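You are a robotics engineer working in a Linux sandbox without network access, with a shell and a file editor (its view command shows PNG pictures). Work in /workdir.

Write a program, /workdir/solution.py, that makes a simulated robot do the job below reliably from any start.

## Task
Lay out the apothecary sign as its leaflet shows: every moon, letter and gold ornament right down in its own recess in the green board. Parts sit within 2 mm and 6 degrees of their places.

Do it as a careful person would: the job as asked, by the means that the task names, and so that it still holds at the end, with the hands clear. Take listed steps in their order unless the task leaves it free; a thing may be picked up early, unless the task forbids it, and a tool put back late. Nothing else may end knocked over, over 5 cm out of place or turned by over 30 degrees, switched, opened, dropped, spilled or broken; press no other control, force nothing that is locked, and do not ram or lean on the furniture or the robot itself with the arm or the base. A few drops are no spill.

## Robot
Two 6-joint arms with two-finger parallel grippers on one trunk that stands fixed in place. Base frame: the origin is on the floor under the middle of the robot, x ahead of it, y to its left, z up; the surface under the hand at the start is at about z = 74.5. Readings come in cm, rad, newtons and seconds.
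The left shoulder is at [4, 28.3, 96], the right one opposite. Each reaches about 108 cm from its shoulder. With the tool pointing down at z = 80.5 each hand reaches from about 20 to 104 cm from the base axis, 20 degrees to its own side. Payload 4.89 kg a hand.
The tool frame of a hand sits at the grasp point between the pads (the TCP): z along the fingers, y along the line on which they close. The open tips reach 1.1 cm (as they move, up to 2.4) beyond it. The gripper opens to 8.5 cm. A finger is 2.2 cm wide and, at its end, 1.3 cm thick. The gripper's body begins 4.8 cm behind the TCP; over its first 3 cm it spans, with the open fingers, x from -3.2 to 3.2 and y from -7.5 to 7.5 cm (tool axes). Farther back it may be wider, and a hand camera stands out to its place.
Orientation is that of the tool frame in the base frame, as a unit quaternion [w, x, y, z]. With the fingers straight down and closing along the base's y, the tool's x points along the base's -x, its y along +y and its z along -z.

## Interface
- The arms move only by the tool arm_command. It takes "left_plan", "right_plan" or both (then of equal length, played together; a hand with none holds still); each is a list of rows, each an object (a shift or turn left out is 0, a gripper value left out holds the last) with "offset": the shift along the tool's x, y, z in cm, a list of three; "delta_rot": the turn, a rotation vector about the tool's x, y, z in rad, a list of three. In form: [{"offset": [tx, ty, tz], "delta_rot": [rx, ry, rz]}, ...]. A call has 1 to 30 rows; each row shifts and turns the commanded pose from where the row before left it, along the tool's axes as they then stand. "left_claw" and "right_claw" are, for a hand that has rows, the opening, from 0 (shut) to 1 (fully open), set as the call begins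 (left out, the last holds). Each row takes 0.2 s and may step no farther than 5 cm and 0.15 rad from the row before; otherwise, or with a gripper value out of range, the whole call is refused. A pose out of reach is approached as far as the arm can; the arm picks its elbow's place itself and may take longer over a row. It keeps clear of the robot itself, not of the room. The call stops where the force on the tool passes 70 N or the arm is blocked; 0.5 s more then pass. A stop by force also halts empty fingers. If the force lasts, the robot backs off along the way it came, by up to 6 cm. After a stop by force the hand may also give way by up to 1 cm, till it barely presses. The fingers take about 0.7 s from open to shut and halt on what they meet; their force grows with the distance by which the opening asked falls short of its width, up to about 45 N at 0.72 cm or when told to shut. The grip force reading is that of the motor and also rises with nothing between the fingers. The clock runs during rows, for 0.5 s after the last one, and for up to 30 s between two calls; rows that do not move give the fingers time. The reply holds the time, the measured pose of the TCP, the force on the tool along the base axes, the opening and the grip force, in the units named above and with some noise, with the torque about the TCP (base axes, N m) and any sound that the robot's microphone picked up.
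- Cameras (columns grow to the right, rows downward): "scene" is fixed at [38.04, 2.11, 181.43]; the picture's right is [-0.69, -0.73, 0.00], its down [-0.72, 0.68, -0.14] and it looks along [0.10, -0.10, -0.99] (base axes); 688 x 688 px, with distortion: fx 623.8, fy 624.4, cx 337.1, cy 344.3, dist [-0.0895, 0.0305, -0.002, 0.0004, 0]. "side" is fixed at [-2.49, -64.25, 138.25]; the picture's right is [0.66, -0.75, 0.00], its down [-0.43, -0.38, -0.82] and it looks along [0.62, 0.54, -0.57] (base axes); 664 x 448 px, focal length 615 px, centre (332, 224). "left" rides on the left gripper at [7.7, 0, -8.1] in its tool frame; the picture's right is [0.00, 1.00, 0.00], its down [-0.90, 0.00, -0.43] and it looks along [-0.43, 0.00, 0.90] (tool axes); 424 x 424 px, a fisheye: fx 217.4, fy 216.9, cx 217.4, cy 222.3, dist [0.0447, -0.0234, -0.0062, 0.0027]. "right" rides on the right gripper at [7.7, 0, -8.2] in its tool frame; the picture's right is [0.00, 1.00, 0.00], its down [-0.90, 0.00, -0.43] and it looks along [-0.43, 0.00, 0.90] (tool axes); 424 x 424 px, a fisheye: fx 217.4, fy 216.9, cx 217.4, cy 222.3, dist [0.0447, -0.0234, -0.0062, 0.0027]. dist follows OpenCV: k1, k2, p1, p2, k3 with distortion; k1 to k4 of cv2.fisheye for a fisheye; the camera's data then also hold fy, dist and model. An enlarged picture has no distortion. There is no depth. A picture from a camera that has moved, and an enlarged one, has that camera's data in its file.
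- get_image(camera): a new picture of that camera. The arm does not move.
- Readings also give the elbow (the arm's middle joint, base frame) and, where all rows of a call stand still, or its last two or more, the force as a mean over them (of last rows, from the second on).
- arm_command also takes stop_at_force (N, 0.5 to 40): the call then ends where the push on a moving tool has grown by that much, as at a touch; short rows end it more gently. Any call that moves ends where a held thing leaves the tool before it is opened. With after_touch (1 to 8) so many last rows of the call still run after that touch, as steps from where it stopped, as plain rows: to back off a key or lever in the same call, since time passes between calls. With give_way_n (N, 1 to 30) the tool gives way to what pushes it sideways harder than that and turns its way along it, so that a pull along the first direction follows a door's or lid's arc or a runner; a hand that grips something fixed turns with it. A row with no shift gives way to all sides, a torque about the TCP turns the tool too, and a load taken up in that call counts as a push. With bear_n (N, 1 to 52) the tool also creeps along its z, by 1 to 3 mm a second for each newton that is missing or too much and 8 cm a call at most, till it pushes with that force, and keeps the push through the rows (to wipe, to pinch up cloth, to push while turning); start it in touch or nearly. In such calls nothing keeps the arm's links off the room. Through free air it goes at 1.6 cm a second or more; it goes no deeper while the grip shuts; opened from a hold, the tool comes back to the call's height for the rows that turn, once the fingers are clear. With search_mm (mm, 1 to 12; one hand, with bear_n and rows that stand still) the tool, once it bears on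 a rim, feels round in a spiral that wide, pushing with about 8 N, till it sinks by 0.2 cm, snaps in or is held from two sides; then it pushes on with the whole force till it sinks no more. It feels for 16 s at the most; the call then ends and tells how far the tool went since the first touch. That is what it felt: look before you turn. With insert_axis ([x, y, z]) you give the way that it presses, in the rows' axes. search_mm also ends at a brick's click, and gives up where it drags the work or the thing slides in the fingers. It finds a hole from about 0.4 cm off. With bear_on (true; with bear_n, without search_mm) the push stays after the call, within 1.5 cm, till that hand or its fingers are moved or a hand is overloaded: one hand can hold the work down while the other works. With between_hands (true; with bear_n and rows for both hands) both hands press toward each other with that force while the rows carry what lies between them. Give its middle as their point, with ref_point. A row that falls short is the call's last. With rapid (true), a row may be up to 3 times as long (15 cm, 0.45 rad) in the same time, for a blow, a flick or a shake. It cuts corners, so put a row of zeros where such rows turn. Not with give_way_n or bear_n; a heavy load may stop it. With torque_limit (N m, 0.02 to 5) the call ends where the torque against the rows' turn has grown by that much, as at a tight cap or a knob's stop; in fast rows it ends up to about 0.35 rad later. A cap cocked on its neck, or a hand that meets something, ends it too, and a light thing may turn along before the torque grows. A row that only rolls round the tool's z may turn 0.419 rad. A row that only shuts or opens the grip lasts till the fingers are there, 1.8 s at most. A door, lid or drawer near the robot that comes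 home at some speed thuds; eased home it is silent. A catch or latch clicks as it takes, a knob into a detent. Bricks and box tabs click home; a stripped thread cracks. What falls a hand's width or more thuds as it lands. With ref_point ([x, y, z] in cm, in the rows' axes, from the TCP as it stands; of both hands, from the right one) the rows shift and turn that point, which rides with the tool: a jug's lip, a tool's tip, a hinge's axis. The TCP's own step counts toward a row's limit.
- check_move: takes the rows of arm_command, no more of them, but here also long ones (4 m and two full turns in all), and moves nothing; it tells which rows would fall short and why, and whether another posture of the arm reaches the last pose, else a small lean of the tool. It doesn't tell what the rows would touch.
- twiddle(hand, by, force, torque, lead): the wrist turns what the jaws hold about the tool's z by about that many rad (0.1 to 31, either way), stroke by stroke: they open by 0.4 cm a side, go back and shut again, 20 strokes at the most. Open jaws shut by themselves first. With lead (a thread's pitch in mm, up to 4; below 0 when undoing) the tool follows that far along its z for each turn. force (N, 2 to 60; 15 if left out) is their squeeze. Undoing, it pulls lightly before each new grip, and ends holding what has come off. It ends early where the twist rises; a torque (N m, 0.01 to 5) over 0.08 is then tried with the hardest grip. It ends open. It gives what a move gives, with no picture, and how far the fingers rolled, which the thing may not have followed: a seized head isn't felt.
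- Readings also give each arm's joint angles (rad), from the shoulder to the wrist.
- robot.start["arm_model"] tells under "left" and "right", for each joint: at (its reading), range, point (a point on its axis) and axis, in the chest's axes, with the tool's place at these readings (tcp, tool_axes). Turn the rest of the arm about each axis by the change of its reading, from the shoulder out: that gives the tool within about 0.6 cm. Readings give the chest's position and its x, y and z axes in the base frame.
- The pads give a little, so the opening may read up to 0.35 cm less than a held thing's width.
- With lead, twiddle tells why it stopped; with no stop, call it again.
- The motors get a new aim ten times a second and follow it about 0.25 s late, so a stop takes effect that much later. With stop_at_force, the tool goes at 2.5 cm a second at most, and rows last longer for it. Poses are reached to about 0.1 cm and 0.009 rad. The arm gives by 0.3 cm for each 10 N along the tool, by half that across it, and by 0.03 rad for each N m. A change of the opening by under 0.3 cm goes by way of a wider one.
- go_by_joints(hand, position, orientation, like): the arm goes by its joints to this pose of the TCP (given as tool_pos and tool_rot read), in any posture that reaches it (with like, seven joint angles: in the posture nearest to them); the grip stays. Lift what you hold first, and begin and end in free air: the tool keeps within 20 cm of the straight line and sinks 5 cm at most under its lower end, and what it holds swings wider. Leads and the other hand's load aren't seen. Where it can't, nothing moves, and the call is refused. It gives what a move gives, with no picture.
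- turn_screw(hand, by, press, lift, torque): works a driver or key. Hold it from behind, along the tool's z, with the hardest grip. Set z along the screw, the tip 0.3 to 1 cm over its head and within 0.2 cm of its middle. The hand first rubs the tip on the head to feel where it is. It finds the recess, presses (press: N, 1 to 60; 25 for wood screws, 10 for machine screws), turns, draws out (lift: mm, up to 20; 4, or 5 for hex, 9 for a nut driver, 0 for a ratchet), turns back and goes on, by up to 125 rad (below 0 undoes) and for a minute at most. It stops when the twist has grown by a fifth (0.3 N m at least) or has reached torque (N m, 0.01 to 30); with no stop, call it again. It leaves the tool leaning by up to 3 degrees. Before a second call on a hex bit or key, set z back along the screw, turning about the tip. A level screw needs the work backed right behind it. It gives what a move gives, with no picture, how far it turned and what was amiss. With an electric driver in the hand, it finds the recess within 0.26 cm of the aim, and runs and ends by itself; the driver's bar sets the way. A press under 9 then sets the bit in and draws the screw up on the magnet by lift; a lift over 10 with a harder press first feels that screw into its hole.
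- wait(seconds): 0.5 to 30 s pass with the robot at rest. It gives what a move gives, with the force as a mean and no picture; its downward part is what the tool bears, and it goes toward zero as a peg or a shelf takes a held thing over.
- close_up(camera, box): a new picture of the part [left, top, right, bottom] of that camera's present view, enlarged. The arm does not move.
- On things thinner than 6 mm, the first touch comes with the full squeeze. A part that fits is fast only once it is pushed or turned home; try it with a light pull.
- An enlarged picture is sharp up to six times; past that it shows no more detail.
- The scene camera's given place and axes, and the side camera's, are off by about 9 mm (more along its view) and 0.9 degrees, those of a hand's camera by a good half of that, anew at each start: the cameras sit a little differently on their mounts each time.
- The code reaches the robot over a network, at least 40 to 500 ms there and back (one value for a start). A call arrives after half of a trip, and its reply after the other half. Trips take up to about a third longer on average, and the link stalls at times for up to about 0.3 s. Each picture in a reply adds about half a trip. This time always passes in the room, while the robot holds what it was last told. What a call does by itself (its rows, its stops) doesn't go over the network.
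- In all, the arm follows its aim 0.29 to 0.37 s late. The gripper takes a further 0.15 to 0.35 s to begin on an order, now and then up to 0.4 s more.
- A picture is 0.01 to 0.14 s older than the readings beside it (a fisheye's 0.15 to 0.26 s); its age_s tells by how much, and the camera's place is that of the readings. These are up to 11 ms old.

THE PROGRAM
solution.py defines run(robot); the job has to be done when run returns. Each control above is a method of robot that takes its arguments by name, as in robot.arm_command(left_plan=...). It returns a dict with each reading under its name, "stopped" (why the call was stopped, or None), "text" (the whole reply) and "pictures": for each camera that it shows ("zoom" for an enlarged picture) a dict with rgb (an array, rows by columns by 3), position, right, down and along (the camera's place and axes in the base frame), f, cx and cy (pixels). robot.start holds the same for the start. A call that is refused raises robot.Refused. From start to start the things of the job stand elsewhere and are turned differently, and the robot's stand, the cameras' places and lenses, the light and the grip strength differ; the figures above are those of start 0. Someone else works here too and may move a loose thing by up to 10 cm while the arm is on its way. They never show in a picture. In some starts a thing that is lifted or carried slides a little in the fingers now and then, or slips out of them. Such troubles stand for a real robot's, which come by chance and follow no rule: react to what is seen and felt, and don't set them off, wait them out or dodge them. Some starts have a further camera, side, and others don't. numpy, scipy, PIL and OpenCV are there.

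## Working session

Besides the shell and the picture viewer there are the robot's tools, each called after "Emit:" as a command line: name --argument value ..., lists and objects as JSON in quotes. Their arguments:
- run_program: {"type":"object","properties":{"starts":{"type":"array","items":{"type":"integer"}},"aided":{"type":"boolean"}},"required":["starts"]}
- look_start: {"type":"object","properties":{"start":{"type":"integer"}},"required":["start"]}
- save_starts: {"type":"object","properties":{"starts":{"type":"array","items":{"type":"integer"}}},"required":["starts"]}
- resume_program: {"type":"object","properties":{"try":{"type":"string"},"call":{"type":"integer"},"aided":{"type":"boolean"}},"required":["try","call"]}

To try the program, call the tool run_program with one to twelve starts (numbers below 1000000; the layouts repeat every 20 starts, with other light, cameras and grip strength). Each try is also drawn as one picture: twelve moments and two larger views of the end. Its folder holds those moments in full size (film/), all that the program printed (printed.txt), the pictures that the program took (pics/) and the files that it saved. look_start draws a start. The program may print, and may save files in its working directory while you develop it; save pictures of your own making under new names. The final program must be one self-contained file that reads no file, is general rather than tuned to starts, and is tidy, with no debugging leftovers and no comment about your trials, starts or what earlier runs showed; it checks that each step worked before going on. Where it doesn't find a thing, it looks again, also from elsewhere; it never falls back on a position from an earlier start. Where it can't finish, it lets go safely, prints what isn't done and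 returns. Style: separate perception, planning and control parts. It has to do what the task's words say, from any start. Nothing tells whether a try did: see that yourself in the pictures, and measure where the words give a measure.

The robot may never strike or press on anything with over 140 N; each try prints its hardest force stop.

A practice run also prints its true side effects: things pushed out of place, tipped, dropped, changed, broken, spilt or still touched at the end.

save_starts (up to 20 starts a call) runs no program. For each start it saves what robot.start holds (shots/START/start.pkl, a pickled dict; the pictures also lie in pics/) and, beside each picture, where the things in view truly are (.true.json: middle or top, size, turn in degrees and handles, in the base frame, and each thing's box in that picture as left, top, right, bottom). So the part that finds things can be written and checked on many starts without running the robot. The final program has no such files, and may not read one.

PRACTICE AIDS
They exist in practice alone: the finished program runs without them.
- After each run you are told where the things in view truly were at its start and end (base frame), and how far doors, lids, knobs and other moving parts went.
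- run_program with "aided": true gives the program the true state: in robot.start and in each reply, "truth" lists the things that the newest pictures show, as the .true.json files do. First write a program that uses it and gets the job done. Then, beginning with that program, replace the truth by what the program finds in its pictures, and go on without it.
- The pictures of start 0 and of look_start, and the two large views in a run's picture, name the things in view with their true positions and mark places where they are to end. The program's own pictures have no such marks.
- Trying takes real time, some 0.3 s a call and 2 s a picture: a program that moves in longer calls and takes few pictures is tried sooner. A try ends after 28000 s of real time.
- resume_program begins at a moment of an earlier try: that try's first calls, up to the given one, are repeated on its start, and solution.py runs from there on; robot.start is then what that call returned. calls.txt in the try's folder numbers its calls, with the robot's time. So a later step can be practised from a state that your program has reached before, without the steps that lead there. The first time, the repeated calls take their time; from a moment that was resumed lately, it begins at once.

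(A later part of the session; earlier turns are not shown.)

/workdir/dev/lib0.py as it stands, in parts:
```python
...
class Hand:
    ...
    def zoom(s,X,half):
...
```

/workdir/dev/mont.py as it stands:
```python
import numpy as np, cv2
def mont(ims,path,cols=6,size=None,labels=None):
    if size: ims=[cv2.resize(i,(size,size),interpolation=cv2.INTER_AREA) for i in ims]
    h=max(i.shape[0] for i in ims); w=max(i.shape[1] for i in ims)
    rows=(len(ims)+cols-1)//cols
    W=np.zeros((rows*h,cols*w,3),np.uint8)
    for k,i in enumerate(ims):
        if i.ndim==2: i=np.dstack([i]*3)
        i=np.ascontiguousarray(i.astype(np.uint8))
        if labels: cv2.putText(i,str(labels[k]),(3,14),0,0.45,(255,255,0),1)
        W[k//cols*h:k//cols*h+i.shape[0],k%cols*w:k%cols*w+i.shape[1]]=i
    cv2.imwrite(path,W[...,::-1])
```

```bash
cd /workdir; cat runs/005*/printed.txt
```

```text
  go [ 28. -55. 100.] err mm [-0.1  0.2  0.7] rot [ 0.11 -0.23 -0.  ] F [-0.4, 0.5, -0.2] None w 8.52 0.0
  go [ 28.  55. 100.] err mm [ 0.3 -0.4  1.5] rot [-0.11 -0.23  0.  ] F [-1.0, -0.2, 0.1] None w 8.51 0.0
  wait [ 28.05  54.98 100.17] [0.06, 0.0, -0.13] w 8.51 0.1
  go [ 68.  25. 100.] err mm [-2.  -0.4 -1.6] rot [0.39 0.05 0.14] F [-0.7, 0.3, 0.4] None w 8.51 0.1
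  wait [67.82 25.04 99.83] [0.19, -0.07, 0.0] w 8.51 0.0
  go [ 68.   0. 100.] err mm [-0.6  0.   1.4] rot [-0.25  0.05 -0.05] F [0.3, 0.0, -0.7] None w 8.51 0.2
  wait [6.7950e+01 2.0000e-02 1.0015e+02] [0.23, -0.23, 0.02] w 8.51 0.1
  go [ 68. -15. 100.] err mm [ 0.8 -0.2 -0.8] rot [0.   0.27 0.  ] F [0.3, -0.1, -0.4] None w 8.51 0.0
  wait [ 68.1  -14.98  99.95] [-0.1, 0.35, 0.11] w 8.51 0.0
  go [56. 16. 85.] err mm [-0.7  0.1  0.9] rot [ 0.   -0.34  0.  ] F [-0.2, 0.5, 0.2] None w 8.51 0.1
  claw 8.5 8.51 0.0 None [0.0, -0.21, 0.02]
  go [55.  22.2 77.6] err mm [0.8 0.7 0.9] rot [-0.11 -0.    0.  ] F [0.8, -0.4, -0.1] None w 8.51 0.1
  wait [55.06 22.25 77.7 ] [-0.06, 0.06, 0.12] w 8.51 0.1
  STOP stopped in row 17 (left hand): the force on the tool changed by as much as was asked; the commanded pose now lies on the row's line, as far along as the tool got
  go [55.  22.2 75.1] err mm [0.2 0.4 4.8] rot [ 0. -0.  0.] F [1.5, -0.3, -0.4] None w 8.51 0.4
  wait [55.02 22.24 75.58] [0.03, -0.03, 0.16] w 8.51 0.4
  go [55.  22.2 79. ] err mm [ 0.2  0.2 -0.5] rot [ 0.   -0.11  0.  ] F [-0.5, 0.1, 0.5] None w 8.51 0.0
  claw 5 5.03 0.0 None [0.06, -0.14, 0.01]
  go [55.  22.2 77.6] err mm [ 0.6 -0.2  0.9] rot [ 0. -0.  0.] F [-0.4, 0.2, -0.3] None w 5.03 0.1
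  wait [55.05 22.18 77.69] [-0.15, 0.19, 0.0] w 5.03 0.0
  STOP stopped in row 10 (left hand): the force on the tool changed by as much as was asked; the commanded pose now lies on the row's line, as far along as the tool got
  go [55.  22.2 75.1] err mm [ 0.1  0.  14.8] rot [ 0. -0.  0.] F [-0.2, 0.4, -0.5] None w 5.03 0.0
  wait [55.02 22.2  76.58] [0.09, -0.15, -0.03] w 5.03 0.0
  go [55.  22.2 79. ] err mm [-0.9 -0.9 -0.1] rot [ 0.   -0.11  0.  ] F [-0.1, 0.2, 0.1] None w 5.03 0.0
  claw 3.5 3.54 0.1 None [-0.09, -0.11, 0.07]
  go [55.  22.2 77.6] err mm [1.1 0.9 0.6] rot [ 0. -0.  0.] F [0.2, 0.2, -0.2] None w 3.54 0.0
  wait [55.09 22.29 77.66] [-0.13, 0.2, -0.28] w 3.54 0.0
  STOP stopped in row 8 (left hand): the force on the tool changed by as much as was asked; the commanded pose now lies on the row's line, as far along as the tool got
  go [55.  22.2 75.1] err mm [-0.3  0.1 17.1] rot [ 0. -0.  0.] F [0.5, 0.4, 1.6] None w 3.54 0.1
  wait [54.97 22.22 76.81] [-0.02, -0.03, -0.09] w 3.54 0.1
  go [55.  22.2 79. ] err mm [0.2 0.1 0. ] rot [ 0. -0.  0.] F [-0.1, 0.0, 0.5] None w 3.54 0.0
  claw 1.5 1.51 0.1 None [-0.06, 0.07, -0.11]
  go [55.  22.2 77.6] err mm [-0.2  0.2 -0.5] rot [ 0. -0.  0.] F [0.7, 0.3, -0.2] None w 1.51 0.1
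  wait [55.01 22.22 77.55] [0.22, 0.09, 0.06] w 1.51 0.1
  STOP stopped in row 7 (left hand): the force on the tool changed by as much as was asked; the commanded pose now lies on the row's line, as far along as the tool got
  go [55.  22.2 75.1] err mm [ 0.3  0.5 18.2] rot [ 0. -0.  0.] F [-0.7, -0.5, 0.6] None w 1.51 0.2
  wait [55.03 22.25 76.92] [0.28, -0.19, 0.37] w 1.51 0.0
  go [55.  22.2 79. ] err mm [-0.2 -0.8 -0.1] rot [ 0. -0.  0.] F [0.4, 0.6, 0.1] None w 1.51 0.1
  claw 0.0 0.01 22.8 None [-0.07, -0.02, 0.03]
  go [55.  22.2 77.6] err mm [-0.3  0.2  0.4] rot [ 0. -0.  0.] F [-0.3, -0.1, 0.1] None w 0.01 23.2
  wait [54.96 22.21 77.64] [0.13, 0.19, 0.15] w 0.01 23.4
  STOP stopped in row 7 (left hand): the force on the tool changed by as much as was asked; the commanded pose now lies on the row's line, as far along as the tool got
  go [55.  22.2 75.1] err mm [-0.5 -0.2 17.8] rot [ 0. -0.  0.] F [-1.1, -0.4, 1.2] None w 0.01 22.8
  wait [54.95 22.18 76.88] [0.08, -0.19, 0.07] w 0.01 23.1
  go [55.  22.2 79. ] err mm [0.3 0.9 0.6] rot [ 0. -0.  0.] F [-0.1, -0.6, 0.1] None w 0.01 23.1
thick crescent moon1
  go [49.11 19.08 80.63] err mm [ 0.3 -1.  -1. ] rot [ 0.   -0.16  0.04] F [-0.6, -0.8, -0.1] None w 2.69 0.0
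  go [49.11 19.08 78.63] err mm [-0.6  0.9  0.1] rot [ 0.09 -0.24 -0.12] F [-0.5, -0.4, -0.6] None w 2.69 0.1
  wait [-0.4  1.   0.1] [0.04, -0.1, -0.02] w 2.69 0.0
  go [49.11 19.08 77.63] err mm [ 0.7  0.5 -0.3] rot [ 0.07  0.41 -0.12] F [0.1, -0.2, 0.0] None w 2.69 0.1
  wait [ 0.7  0.5 -0.3] [-0.04, 0.01, -0.09] w 2.69 0.0
  inhand [-0.169  0.042 -3.101] -89.81 0.68 free [-0.064  0.028 -3.227] [ 1.  -0.5  0. ] 0.71
  claw 1.2999999999999998 1.75 11.9 None [-0.1, -0.1, -0.19]
  wait [ 0.7 -0.5 -0.3] [-0.3, -0.07, 0.03] w 1.75 11.8
  inhand [-0.066  0.006 -3.101] -89.58 0.65 free [ 0.052 -0.011 -3.245] [ 1.1 -0.7  0.2] 0.7
  go [49.11 19.08 80.63] err mm [-0.1  0.1  0.8] rot [ 0.   -0.16  0.37] F [-0.6, -0.1, 0.7] None w 1.75 12.0
  go [60.74 -4.67 80.62] err mm [-0.5  0.5 -0.8] rot [0.23 0.23 0.07] F [0.1, 0.1, -0.5] None w 1.75 11.5
  go [60.74 -4.67 79.32] err mm [-0.6 -0.5 -0.7] rot [-0.34 -0.23 -0.27] F [-0.7, 0.1, -0.4] None w 1.75 11.7
  wait [-0.6 -0.6 -0.5] [0.2, -0.05, 0.11] w 1.75 12.3
  inhand [-0.068  0.006 -3.101] -89.78 0.65 free [ 0.028 -0.017 -3.223] [ 0.8 -1.   0.3] 0.7
  board [66.592 -2.434 75.62 ] -90.01 0.5633744303763594
  go [60.73 -4.68 78.92] err mm [ 0.7 -0.7  0.7] rot [ 0.23  0.23 -0.  ] F [0.1, 1.1, -0.7] [0.03, 0.0, 0.04] w 1.75 11.4
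  wait [ 0.8 -0.7  0.6] [-0.02, 0.02, -0.08] w 1.75 12.0
  go [60.73 -4.68 78.92] err mm [-0.   0.5 -0.3] rot [ 0.12 -0.34 -0.  ] F [0.5, -0.3, 0.0] [0.17, 0.0, 0.03] w 1.75 11.6
  wait [-0.   0.5 -0.3] [0.11, -0.1, -0.17] w 1.75 11.9
  STOP stopped in row 10 (left hand): the force on the tool changed by as much as was asked; the commanded pose now lies on the row's line, as far along as the tool got
  go [60.73 -4.68 77.97] err mm [-0.1  0.1  2.5] rot [-0.34  0.34 -0.  ] F [-0.2, 0.1, 0.5] None w 1.75 12.0
  wait [-0.1  0.1 -0. ] [-0.13, 0.44, 0.12] w 1.75 11.7

  inhand [-0.062  0.008 -3.101] -89.8 0.66 free [ 0.044 -0.014 -3.234] [ 1.  -1.   0.3] 0.71
  claw 1.95 1.93 0.1 None [-0.1, 0.14, 0.03]
  go [60.73 -4.68 81.22] err mm [-0.  -0.4 -0.1] rot [ 0.   -0.34 -0.  ] F [0.6, -0.6, 0.1] None w 1.93 0.1
  wait [60.73 -4.73 81.2 ] [-0.19, -0.04, -0.29] w 1.93 0.0
  seated [ 0.09  0.01 -0.04] 0.7510892490682853
thin crescent moon1
  go [64.71 29.02 80.64] err mm [-0.9  1.4  0.8] rot [-0.09  0.13  0.09] F [0.1, -0.1, -0.2] None w 1.93 0.0
  go [64.71 29.02 78.64] err mm [ 0.  -1.4  0.1] rot [ 0.11 -0.02  0.09] F [0.7, 0.0, 0.5] None w 1.93 0.0
  wait [-0.1 -1.3  0.1] [-0.1, -0.05, 0.09] w 1.93 0.0
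  go [64.71 29.02 77.64] err mm [ 0.   0.4 -0. ] rot [ 0.11 -0.02  0.09] F [1.0, 0.0, -0.6] None w 1.93 0.0
  wait [-0.1  0.3 -0. ] [-0.18, -0.1, -0.01] w 1.93 0.0
  inhand [-0.066 -0.123 -3.14 ] -90.02 0.66 free [-0.008 -0.137 -3.208] [ 1.4 -0.4  0.4] 0.7
  claw 0.6 1.0 12.4 None [-0.19, -0.07, 0.44]
  wait [-0.1  0.3  0.1] [-0.09, -0.1, 0.39] w 1.0 12.0
  inhand [-0.092  0.007 -3.14 ] -87.67 0.58 free [-0.006  0.008 -3.22 ] [1.6 0.5 0.1] 0.64
  go [64.71 29.02 80.64] err mm [0.3 0.3 0.2] rot [ 0.11 -0.02  0.09] F [0.1, 0.1, -0.2] None w 1.0 11.6
  go [ 59.92 -15.01  80.66] err mm [-2.  -0.9 -0.2] rot [-0.35  0.11 -0.19] F [0.1, -0.2, -0.6] None w 1.0 12.6
  go [ 59.92 -15.01  79.36] err mm [0.4 1.  0.5] rot [ 0.11  0.   -0.19] F [0.0, 0.8, 0.1] None w 1.0 12.5
  wait [0.4 1.  0.6] [-0.04, 0.07, 0.12] w 1.0 12.3
  inhand [-0.038 -0.005 -3.14 ] -88.85 0.64 free [ 0.245  0.044 -3.515] [3.1 2.4 2.1] 0.57
  board [66.607 -2.427 75.62 ] -90.04 0.5909537604899524
  go [ 59.87 -15.    78.96] err mm [-0.1  0.   0.3] rot [0.11 0.   0.27] F [-0.4, 0.4, -0.3] [0.0, 0.23, -0.25] w 1.0 12.2
  wait [-0.1  0.   0.3] [0.11, 0.18, 0.06] w 1.0 12.7
  go [ 59.87 -15.    78.96] err mm [-0.3  0.  -0.7] rot [ 0.11  0.   -0.19] F [-0.5, 0.3, 0.4] [-0.04, -0.28, 0.01] w 1.0 12.3
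  wait [-0.3  0.  -0.6] [0.09, -0.1, 0.04] w 1.0 12.3
  STOP stopped in row 9 (left hand): the force on the tool changed by as much as was asked; the commanded pose now lies on the row's line, as far along as the tool got
  go [ 59.87 -15.    78.01] err mm [-0.1  0.   2.1] rot [ 0.11  0.   -0.19] F [-0.5, 0.9, -0.5] None w 1.0 12.1
  wait [-0.1 -0.1 -0.4] [0.24, -0.22, 0.07] w 1.0 12.7

  inhand [-0.041 -0.004 -3.14 ] -88.99 0.61 free [ 0.221 -0.023 -3.466] [ 2.2 -0.5  0.9] 0.59
  claw 1.25 1.24 0.1 None [-0.08, -0.04, -0.05]
  go [ 59.87 -15.    81.26] err mm [ 0.2 -0.2 -0.2] rot [ 0.11  0.   -0.19] F [-0.3, 0.3, -0.8] None w 1.24 0.2
  wait [ 59.89 -15.02  81.24] [0.19, 0.2, -0.46] w 1.24 0.0
  seated [ 0.03  0.01 -0.  ] 0.7207179426821569
full moon1
  go [58.14 35.43 80.38] err mm [ 0.2  0.4 -2.3] rot [-0.51 -0.53 -0.01] F [0.0, -0.2, -0.1] None w 5.36 0.0
  go [58.14 35.43 78.38] err mm [ 0.1  0.1 -0.5] rot [ 0.07  0.36 -0.01] F [-0.4, -0.1, 0.2] None w 5.36 0.1
  wait [ 0.1  0.1 -0.2] [-0.04, -0.17, 0.12] w 5.36 0.1
  go [58.14 35.43 77.38] err mm [ 0.  -0.9  0.1] rot [ 0.2   0.26 -0.01] F [0.1, 0.2, 0.3] None w 5.36 0.1
  wait [ 0.  -0.9  0.2] [-0.13, 0.27, -0.09] w 5.36 0.0
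  inhand [ 0.022  0.079 -2.9  ] 0.03 0.71 free [ 0.066  0.078 -2.947] [ 0.1 -0.7 -0.2] 0.74
  claw 4.0 4.39 9.3 None [-0.18, -0.04, 0.1]
  wait [ 0.  -0.9  0.1] [-0.21, 0.28, 0.0] w 4.39 9.9
  inhand [ 0.033  0.101 -2.9  ] -1.35 0.7 free [ 0.071  0.101 -2.94 ] [ 0.3 -0.8 -0.5] 0.76
  go [58.14 35.43 80.38] err mm [-0.9  0.5 -0.4] rot [ 0.14 -0.21 -0.01] F [0.2, 0.0, -0.5] None w 4.39 9.5
  go [59.77 10.58 80.42] err mm [ 0.3 -0.2  1. ] rot [ 0.24 -0.41 -0.06] F [0.3, 0.3, -0.1] None w 4.39 10.0
  go [59.77 10.58 79.12] err mm [-0.8  0.6  0.5] rot [-0.08  0.08 -0.06] F [-0.1, 0.2, 0.2] None w 4.39 9.6
  wait [-0.7  0.6  0.5] [-0.17, 0.21, -0.13] w 4.39 10.2
  inhand [ 0.02   0.091 -2.9  ] -1.0 0.71 free [ 0.053  0.091 -2.936] [ 0.1 -0.6  0.6] 0.73
  board [66.578 -2.398 75.62 ] -89.93 0.5017806383730639
  go [59.74 10.58 78.72] err mm [ 0.8 -0.3  0.1] rot [-0.08  0.08  0.23] F [0.4, -0.6, -0.3] [-0.14, -0.12, -0.38] w 4.39 9.7
  wait [ 0.8 -0.3  0.2] [0.09, 0.05, -0.22] w 4.39 9.7
  go [59.74 10.58 78.72] err mm [-0.4 -0.1  0.2] rot [-0.08  0.08 -0.26] F [0.2, 0.9, -0.3] [0.04, -0.08, -0.18] w 4.39 9.5
  wait [-0.4  0.   0.2] [0.18, -0.36, -0.45] w 4.39 10.0
  STOP stopped in row 7 (left hand): the force on the tool changed by as much as was asked; the commanded pose now lies on the row's line, as far along as the tool got
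  go [59.74 10.58 77.77] err mm [ 0.5 -0.7  5.9] rot [-0.08  0.08 -0.1 ] F [-0.4, 0.3, -1.3] None w 4.39 10.2
  wait [-0.  -0.5  3.8] [1.0, -0.17, 0.31] w 4.39 9.6

  inhand [-0.036  0.092 -2.901] -0.76 0.5 free [ 0.025  0.091 -2.928] [-0.1  1.9  0.1] 0.75
  claw 4.65 4.72 0.1 None [0.01, -0.09, -0.03]
  go [59.74 10.58 81.02] err mm [-0.2  0.9 -0.3] rot [0.   0.16 0.39] F [-0.5, 0.1, -0.7] None w 4.72 0.1
  wait [59.71 10.67 80.97] [-0.11, -0.41, 0.02] w 4.72 0.0
  seated [ 0.03 -0.01 -0.04] 0.7249555546323273
sign letter e1
  go [64.27 34.57 80.53] err mm [ 0.7  0.1 -1.3] rot [-0.46 -0.22 -0.36] F [-0.4, 0.2, -0.2] None w 4.36 0.1
  go [64.27 34.57 78.53] err mm [0.6 0.1 0.8] rot [0.35 0.11 0.1 ] F [-1.1, -0.1, 1.0] None w 4.36 0.0
  wait [0.8 0.1 0.6] [0.16, 0.14, 0.06] w 4.36 0.0
  go [64.27 34.57 77.53] err mm [-0.3 -0.7  0.1] rot [-0.23 -0.23  0.1 ] F [-0.1, -0.1, 0.3] None w 4.36 0.0
  wait [-0.5 -0.6  0. ] [0.01, 0.13, -0.11] w 4.36 0.1
  inhand [ 0.033  0.073 -3.03 ] 179.92 0.59 free [ 0.229  0.061 -3.235] [-0.5  2.   0.4] 0.55
  claw 2.9 3.27 13.1 None [0.09, -0.15, 0.01]
  wait [-0.5 -0.7 -0.1] [0.08, -0.03, 0.01] w 3.27 13.2
  inhand [ 0.036  0.11  -3.03 ] -179.9 0.56 free [ 0.253  0.073 -3.262] [ 1.6  2.  -1.2] 0.55
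  go [64.27 34.57 80.53] err mm [-0.4  0.3  0.3] rot [-0.11  0.23  0.1 ] F [-0.8, -0.7, -1.0] None w 3.27 12.3
  go [66.2   0.63 80.55] err mm [-0.8  0.2 -1. ] rot [ 0.   -0.32 -0.06] F [0.3, 0.1, 0.0] None w 3.27 13.2
  go [66.2   0.63 79.25] err mm [ 0.3 -0.6 -0.5] rot [ 0.   -0.16 -0.06] F [0.6, -0.7, 0.0] None w 3.27 13.2
  wait [ 0.2 -0.6 -0.3] [0.03, -0.14, -0.23] w 3.27 12.8
  inhand [ 0.039  0.104 -3.03 ] 179.98 0.61 free [ 0.203  0.1   -3.206] [ 0.   1.3 -0.1] 0.58
  board [66.576 -2.415 75.62 ] -89.94 0.521174654823092
  go [66.17  0.62 78.85] err mm [ 0.4  0.4 -0.3] rot [0.   0.16 0.08] F [0.3, -0.8, -0.4] [0.53, 0.11, -0.36] w 3.27 12.8
  wait [ 0.4  0.4 -0.2] [-0.22, 0.12, -0.12] w 3.27 12.9
  go [66.17  0.62 78.85] err mm [-0.4 -0.   0.3] rot [0.   0.16 0.08] F [-0.5, -0.1, 0.0] [-0.08, 0.05, -0.22] w 3.27 13.0
  wait [-0.5 -0.   0.3] [-0.01, -0.26, 0.17] w 3.27 13.2
  STOP stopped in row 10 (left hand): the force on the tool changed by as much as was asked; the commanded pose now lies on the row's line, as far along as the tool got
  go [66.17  0.62 77.9 ] err mm [-0.3 -0.4  2.5] rot [-0.08  0.08  0.08] F [0.2, -0.7, 0.8] None w 3.27 12.6
  wait [-0.3 -0.4  0. ] [0.05, -0.42, 0.33] w 3.27 12.8

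  inhand [ 0.034  0.104 -3.03 ] 179.93 0.63 free [ 0.282  0.091 -3.295] [0.  1.5 0. ] 0.56
  claw 3.55 3.55 0.1 None [0.03, 0.01, -0.18]
  go [66.17  0.62 81.15] err mm [-0.7  0.6  0.2] rot [-0.08  0.08  0.08] F [0.9, 0.5, 0.0] None w 3.55 0.0
  wait [66.09  0.67 81.15] [-0.32, -0.02, 0.21] w 3.55 0.0
  seated [-0.11 -0.   -0.  ] 0.6352978975641942
sign letter r1
  go [53.34 29.5  80.53] err mm [ 0.2 -1.3  2.1] rot [-0.13 -0.34  0.05] F [0.2, -0.2, -0.6] None w 4.35 0.0
  go [53.34 29.5  78.53] err mm [-0.4  0.1 -0.6] rot [0.07 0.09 0.05] F [-1.3, 0.7, -0.1] None w 4.35 0.2
  wait [-0.3  0.2 -0.5] [-0.03, 0.06, -0.15] w 4.35 0.1
  go [53.34 29.5  77.53] err mm [ 0.4 -0.1 -0.8] rot [-0.02  0.16  0.05] F [-0.4, 0.0, 0.0] None w 4.35 0.0
  wait [ 0.4 -0.1 -0.7] [-0.04, 0.11, -0.01] w 4.35 0.1
  inhand [-0.021  0.113 -2.96 ] -0.03 0.65 free [ 0.093  0.107 -3.073] [-0.3 -1.3 -0.3] 0.68
  claw 2.5 3.28 24.5 None [0.03, -0.11, -0.24]
  wait [ 0.4 -0.1 -0.8] [-0.04, 0.34, -0.12] w 3.28 24.9
  inhand [-0.016  0.097 -2.96 ] -0.01 0.62 free [ 0.102  0.088 -3.073] [-0.4 -1.5 -0.4] 0.68
  go [53.34 29.5  80.53] err mm [-0.1  0.5  0.4] rot [ 0.35 -0.29  0.14] F [-0.2, 0.2, -0.3] None w 3.28 24.9
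  go [66.   -2.7  80.48] err mm [-1.  -0.4  1.2] rot [ 0.49 -0.   -0.01] F [-0.2, 0.8, -1.2] None w 3.28 24.7
  go [66.   -2.7  79.18] err mm [ 0.3  0.5 -0.1] rot [ 0.   -0.   -0.01] F [0.3, 0.6, 0.7] None w 3.28 25.3
  wait [ 0.4  0.5 -0.1] [-0.16, 0.1, 0.11] w 3.28 25.0
  inhand [-0.039  0.089 -2.96 ] 0.41 0.64 free [ 0.113  0.072 -3.116] [-0.7 -1.5 -0.7] 0.68
  board [66.557 -2.413 75.62 ] -89.92 0.5036143951843393
  go [65.97 -2.72 78.78] err mm [ 0.2 -0.2 -0.2] rot [ 0.   -0.   -0.16] F [1.0, 0.5, 0.0] [0.11, -0.04, -0.24] w 3.28 24.7
  wait [ 0.2 -0.2 -0.1] [0.01, 0.11, 0.02] w 3.28 24.4
  go [65.97 -2.72 78.78] err mm [-0.6 -0.1 -0.2] rot [ 0.   -0.   -0.16] F [-0.3, 0.9, -0.5] [0.01, 0.35, 0.17] w 3.28 24.9
  wait [-0.6 -0.1 -0.3] [-0.12, -0.12, -0.1] w 3.28 25.5
  STOP stopped in row 10 (left hand): the force on the tool changed by as much as was asked; the commanded pose now lies on the row's line, as far along as the tool got
  go [65.97 -2.72 77.83] err mm [ 0.7 -0.1  2.6] rot [0.32 0.   0.33] F [0.5, -0.2, 0.6] None w 3.28 24.8
  wait [0.7 0.  0.1] [0.33, -0.01, 0.02] w 3.28 25.2

  inhand [-0.038  0.095 -2.96 ] 0.31 0.66 free [ 0.396  0.086 -3.381] [ 0.2 -4.6 -0.3] 0.54
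  claw 3.55 3.57 0.0 None [0.15, -0.11, -0.18]
  go [65.97 -2.72 81.08] err mm [ 0.8 -0.1 -0.2] rot [-0.16 -0.   -0.16] F [0.7, -0.4, -0.7] None w 3.57 0.0
  wait [66.05 -2.72 81.04] [-0.14, -0.24, -0.32] w 3.57 0.1
  seated [ 0.48 -0.11 -0.57] 0.5098425286317484
sign letter f1
  go [61.32 22.13 80.53] err mm [-0.9 -0.8  2. ] rot [ 0.32 -0.05 -0.01] F [0.0, -0.1, -0.4] None w 4.34 0.0
  go [61.32 22.13 78.53] err mm [-0.6  0.4 -1. ] rot [-0.14  0.18 -0.01] F [-0.5, -0.6, -0.2] None w 4.34 0.0
  wait [-0.5  0.3 -1.2] [0.14, -0.11, 0.0] w 4.34 0.0
  go [61.32 22.13 77.53] err mm [ 1.   0.3 -0.3] rot [ 0.32 -0.05 -0.01] F [0.0, 0.1, 0.0] None w 4.34 0.1
  wait [ 1.1  0.3 -0.2] [-0.08, -0.27, -0.12] w 4.34 0.0
  inhand [ 0.651 -0.046 -3.01 ] -0.3 0.63 free [ 0.865 -0.033 -3.225] [ 0.8 -1.5  0.7] 0.63
  claw 2.9 3.28 12.2 None [-0.07, 0.05, 0.05]
  wait [ 1.1  0.3 -0.2] [0.02, 0.06, 0.17] w 3.28 12.4
  inhand [ 0.665  0.085 -3.011] -0.67 0.6 free [ 0.911  0.085 -3.253] [ 0.2 -2.   0.4] 0.64
  go [61.32 22.13 80.53] err mm [-0.2 -0.7 -0.7] rot [-0.04  0.25 -0.11] F [-0.5, 0.3, 0.0] None w 3.28 12.2
  go [65.99  7.95 80.53] err mm [ 0.7 -0.1  1.6] rot [ 0.08 -0.24  0.22] F [-0.4, -0.5, -0.2] None w 3.28 12.3
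  go [65.99  7.95 79.23] err mm [-0.   0.3 -0.1] rot [ 0.08  0.24 -0.19] F [0.3, 0.2, 0.5] None w 3.28 12.2
  wait [-0.2  0.3  0.3] [-0.09, 0.14, -0.27] w 3.28 12.2
  inhand [ 0.663  0.078 -3.011] -0.63 0.58 free [ 0.87   0.084 -3.218] [ 0.2 -1.5  0.3] 0.64
  board [66.55  -2.384 75.62 ] -89.84 0.3768392542049533
  go [65.92  7.98 78.83] err mm [-0.1  0.2 -0.9] rot [-0.4   0.08 -0.14] F [0.4, 0.0, -0.4] [0.11, -0.09, 0.0] w 3.28 11.8
  wait [-0.1  0.2 -0.9] [0.02, 0.26, 0.06] w 3.28 12.1
  go [65.92  7.98 78.83] err mm [-0.3  0.2  0.3] rot [0.08 0.08 0.35] F [0.4, 0.6, -0.2] [-0.26, 0.21, 0.02] w 3.28 12.5
  wait [-0.3  0.2  0.2] [0.1, -0.11, -0.15] w 3.28 12.2
  STOP stopped in row 8 (left hand): the force on the tool changed by as much as was asked; the commanded pose now lies on the row's line, as far along as the tool got
  go [65.92  7.98 77.88] err mm [ 0.5 -0.2  6.2] rot [0.08 0.08 0.35] F [0.6, 1.3, 1.0] None w 3.28 12.8
  wait [0. 0. 4.] [1.58, -0.34, 0.44] w 3.28 12.3

  inhand [ 0.662  0.081 -3.011] -0.71 0.6 free [ 0.885  0.085 -3.232] [ 0.1 -1.8  0.3] 0.64
  claw 3.55 3.54 0.0 None [-0.05, 0.09, 0.4]
  go [65.92  7.98 81.13] err mm [-0.1  1.3  0.5] rot [-0.16 -0.32  0.35] F [-1.0, -0.1, -0.1] None w 3.54 0.1
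  wait [65.94  8.09 81.18] [0.06, -0.12, 0.01] w 3.54 0.0
  seated [ 0.68 -0.08 -0.78] 0.47830688889428813
```

```bash
cd /workdir; python3 - <<'EOF'
import sys,glob; sys.path.insert(0,'dev')
from mont import *
F=sorted(glob.glob('runs/005_start5/pics/*zoom.png'))
print([f[-12:-9] for f in F])
r=lambda f:cv2.imread(f)[...,::-1]
mont([r(F[i]) for i in [0,2,3,4,5,6,8,9,10,15,21,27,28,39,40]],'pics/m1.png',cols=5,size=390,labels=[F[i][-12:-9] for i in [0,2,3,4,5,6,8,9,10,15,21,27,28,39,40]])
EOF
```

```text
['006', '007', '008', '012', '015', '019', '020', '066', '070', '076', '077', '086', '091', '098', '101', '108', '109', '117', '122', '129', '132', '138', '139', '147', '151', '158', '161', '167', '168', '176', '180', '187', '190', '196', '197', '205', '209', '215', '219', '224', '225', '233', '237']
```

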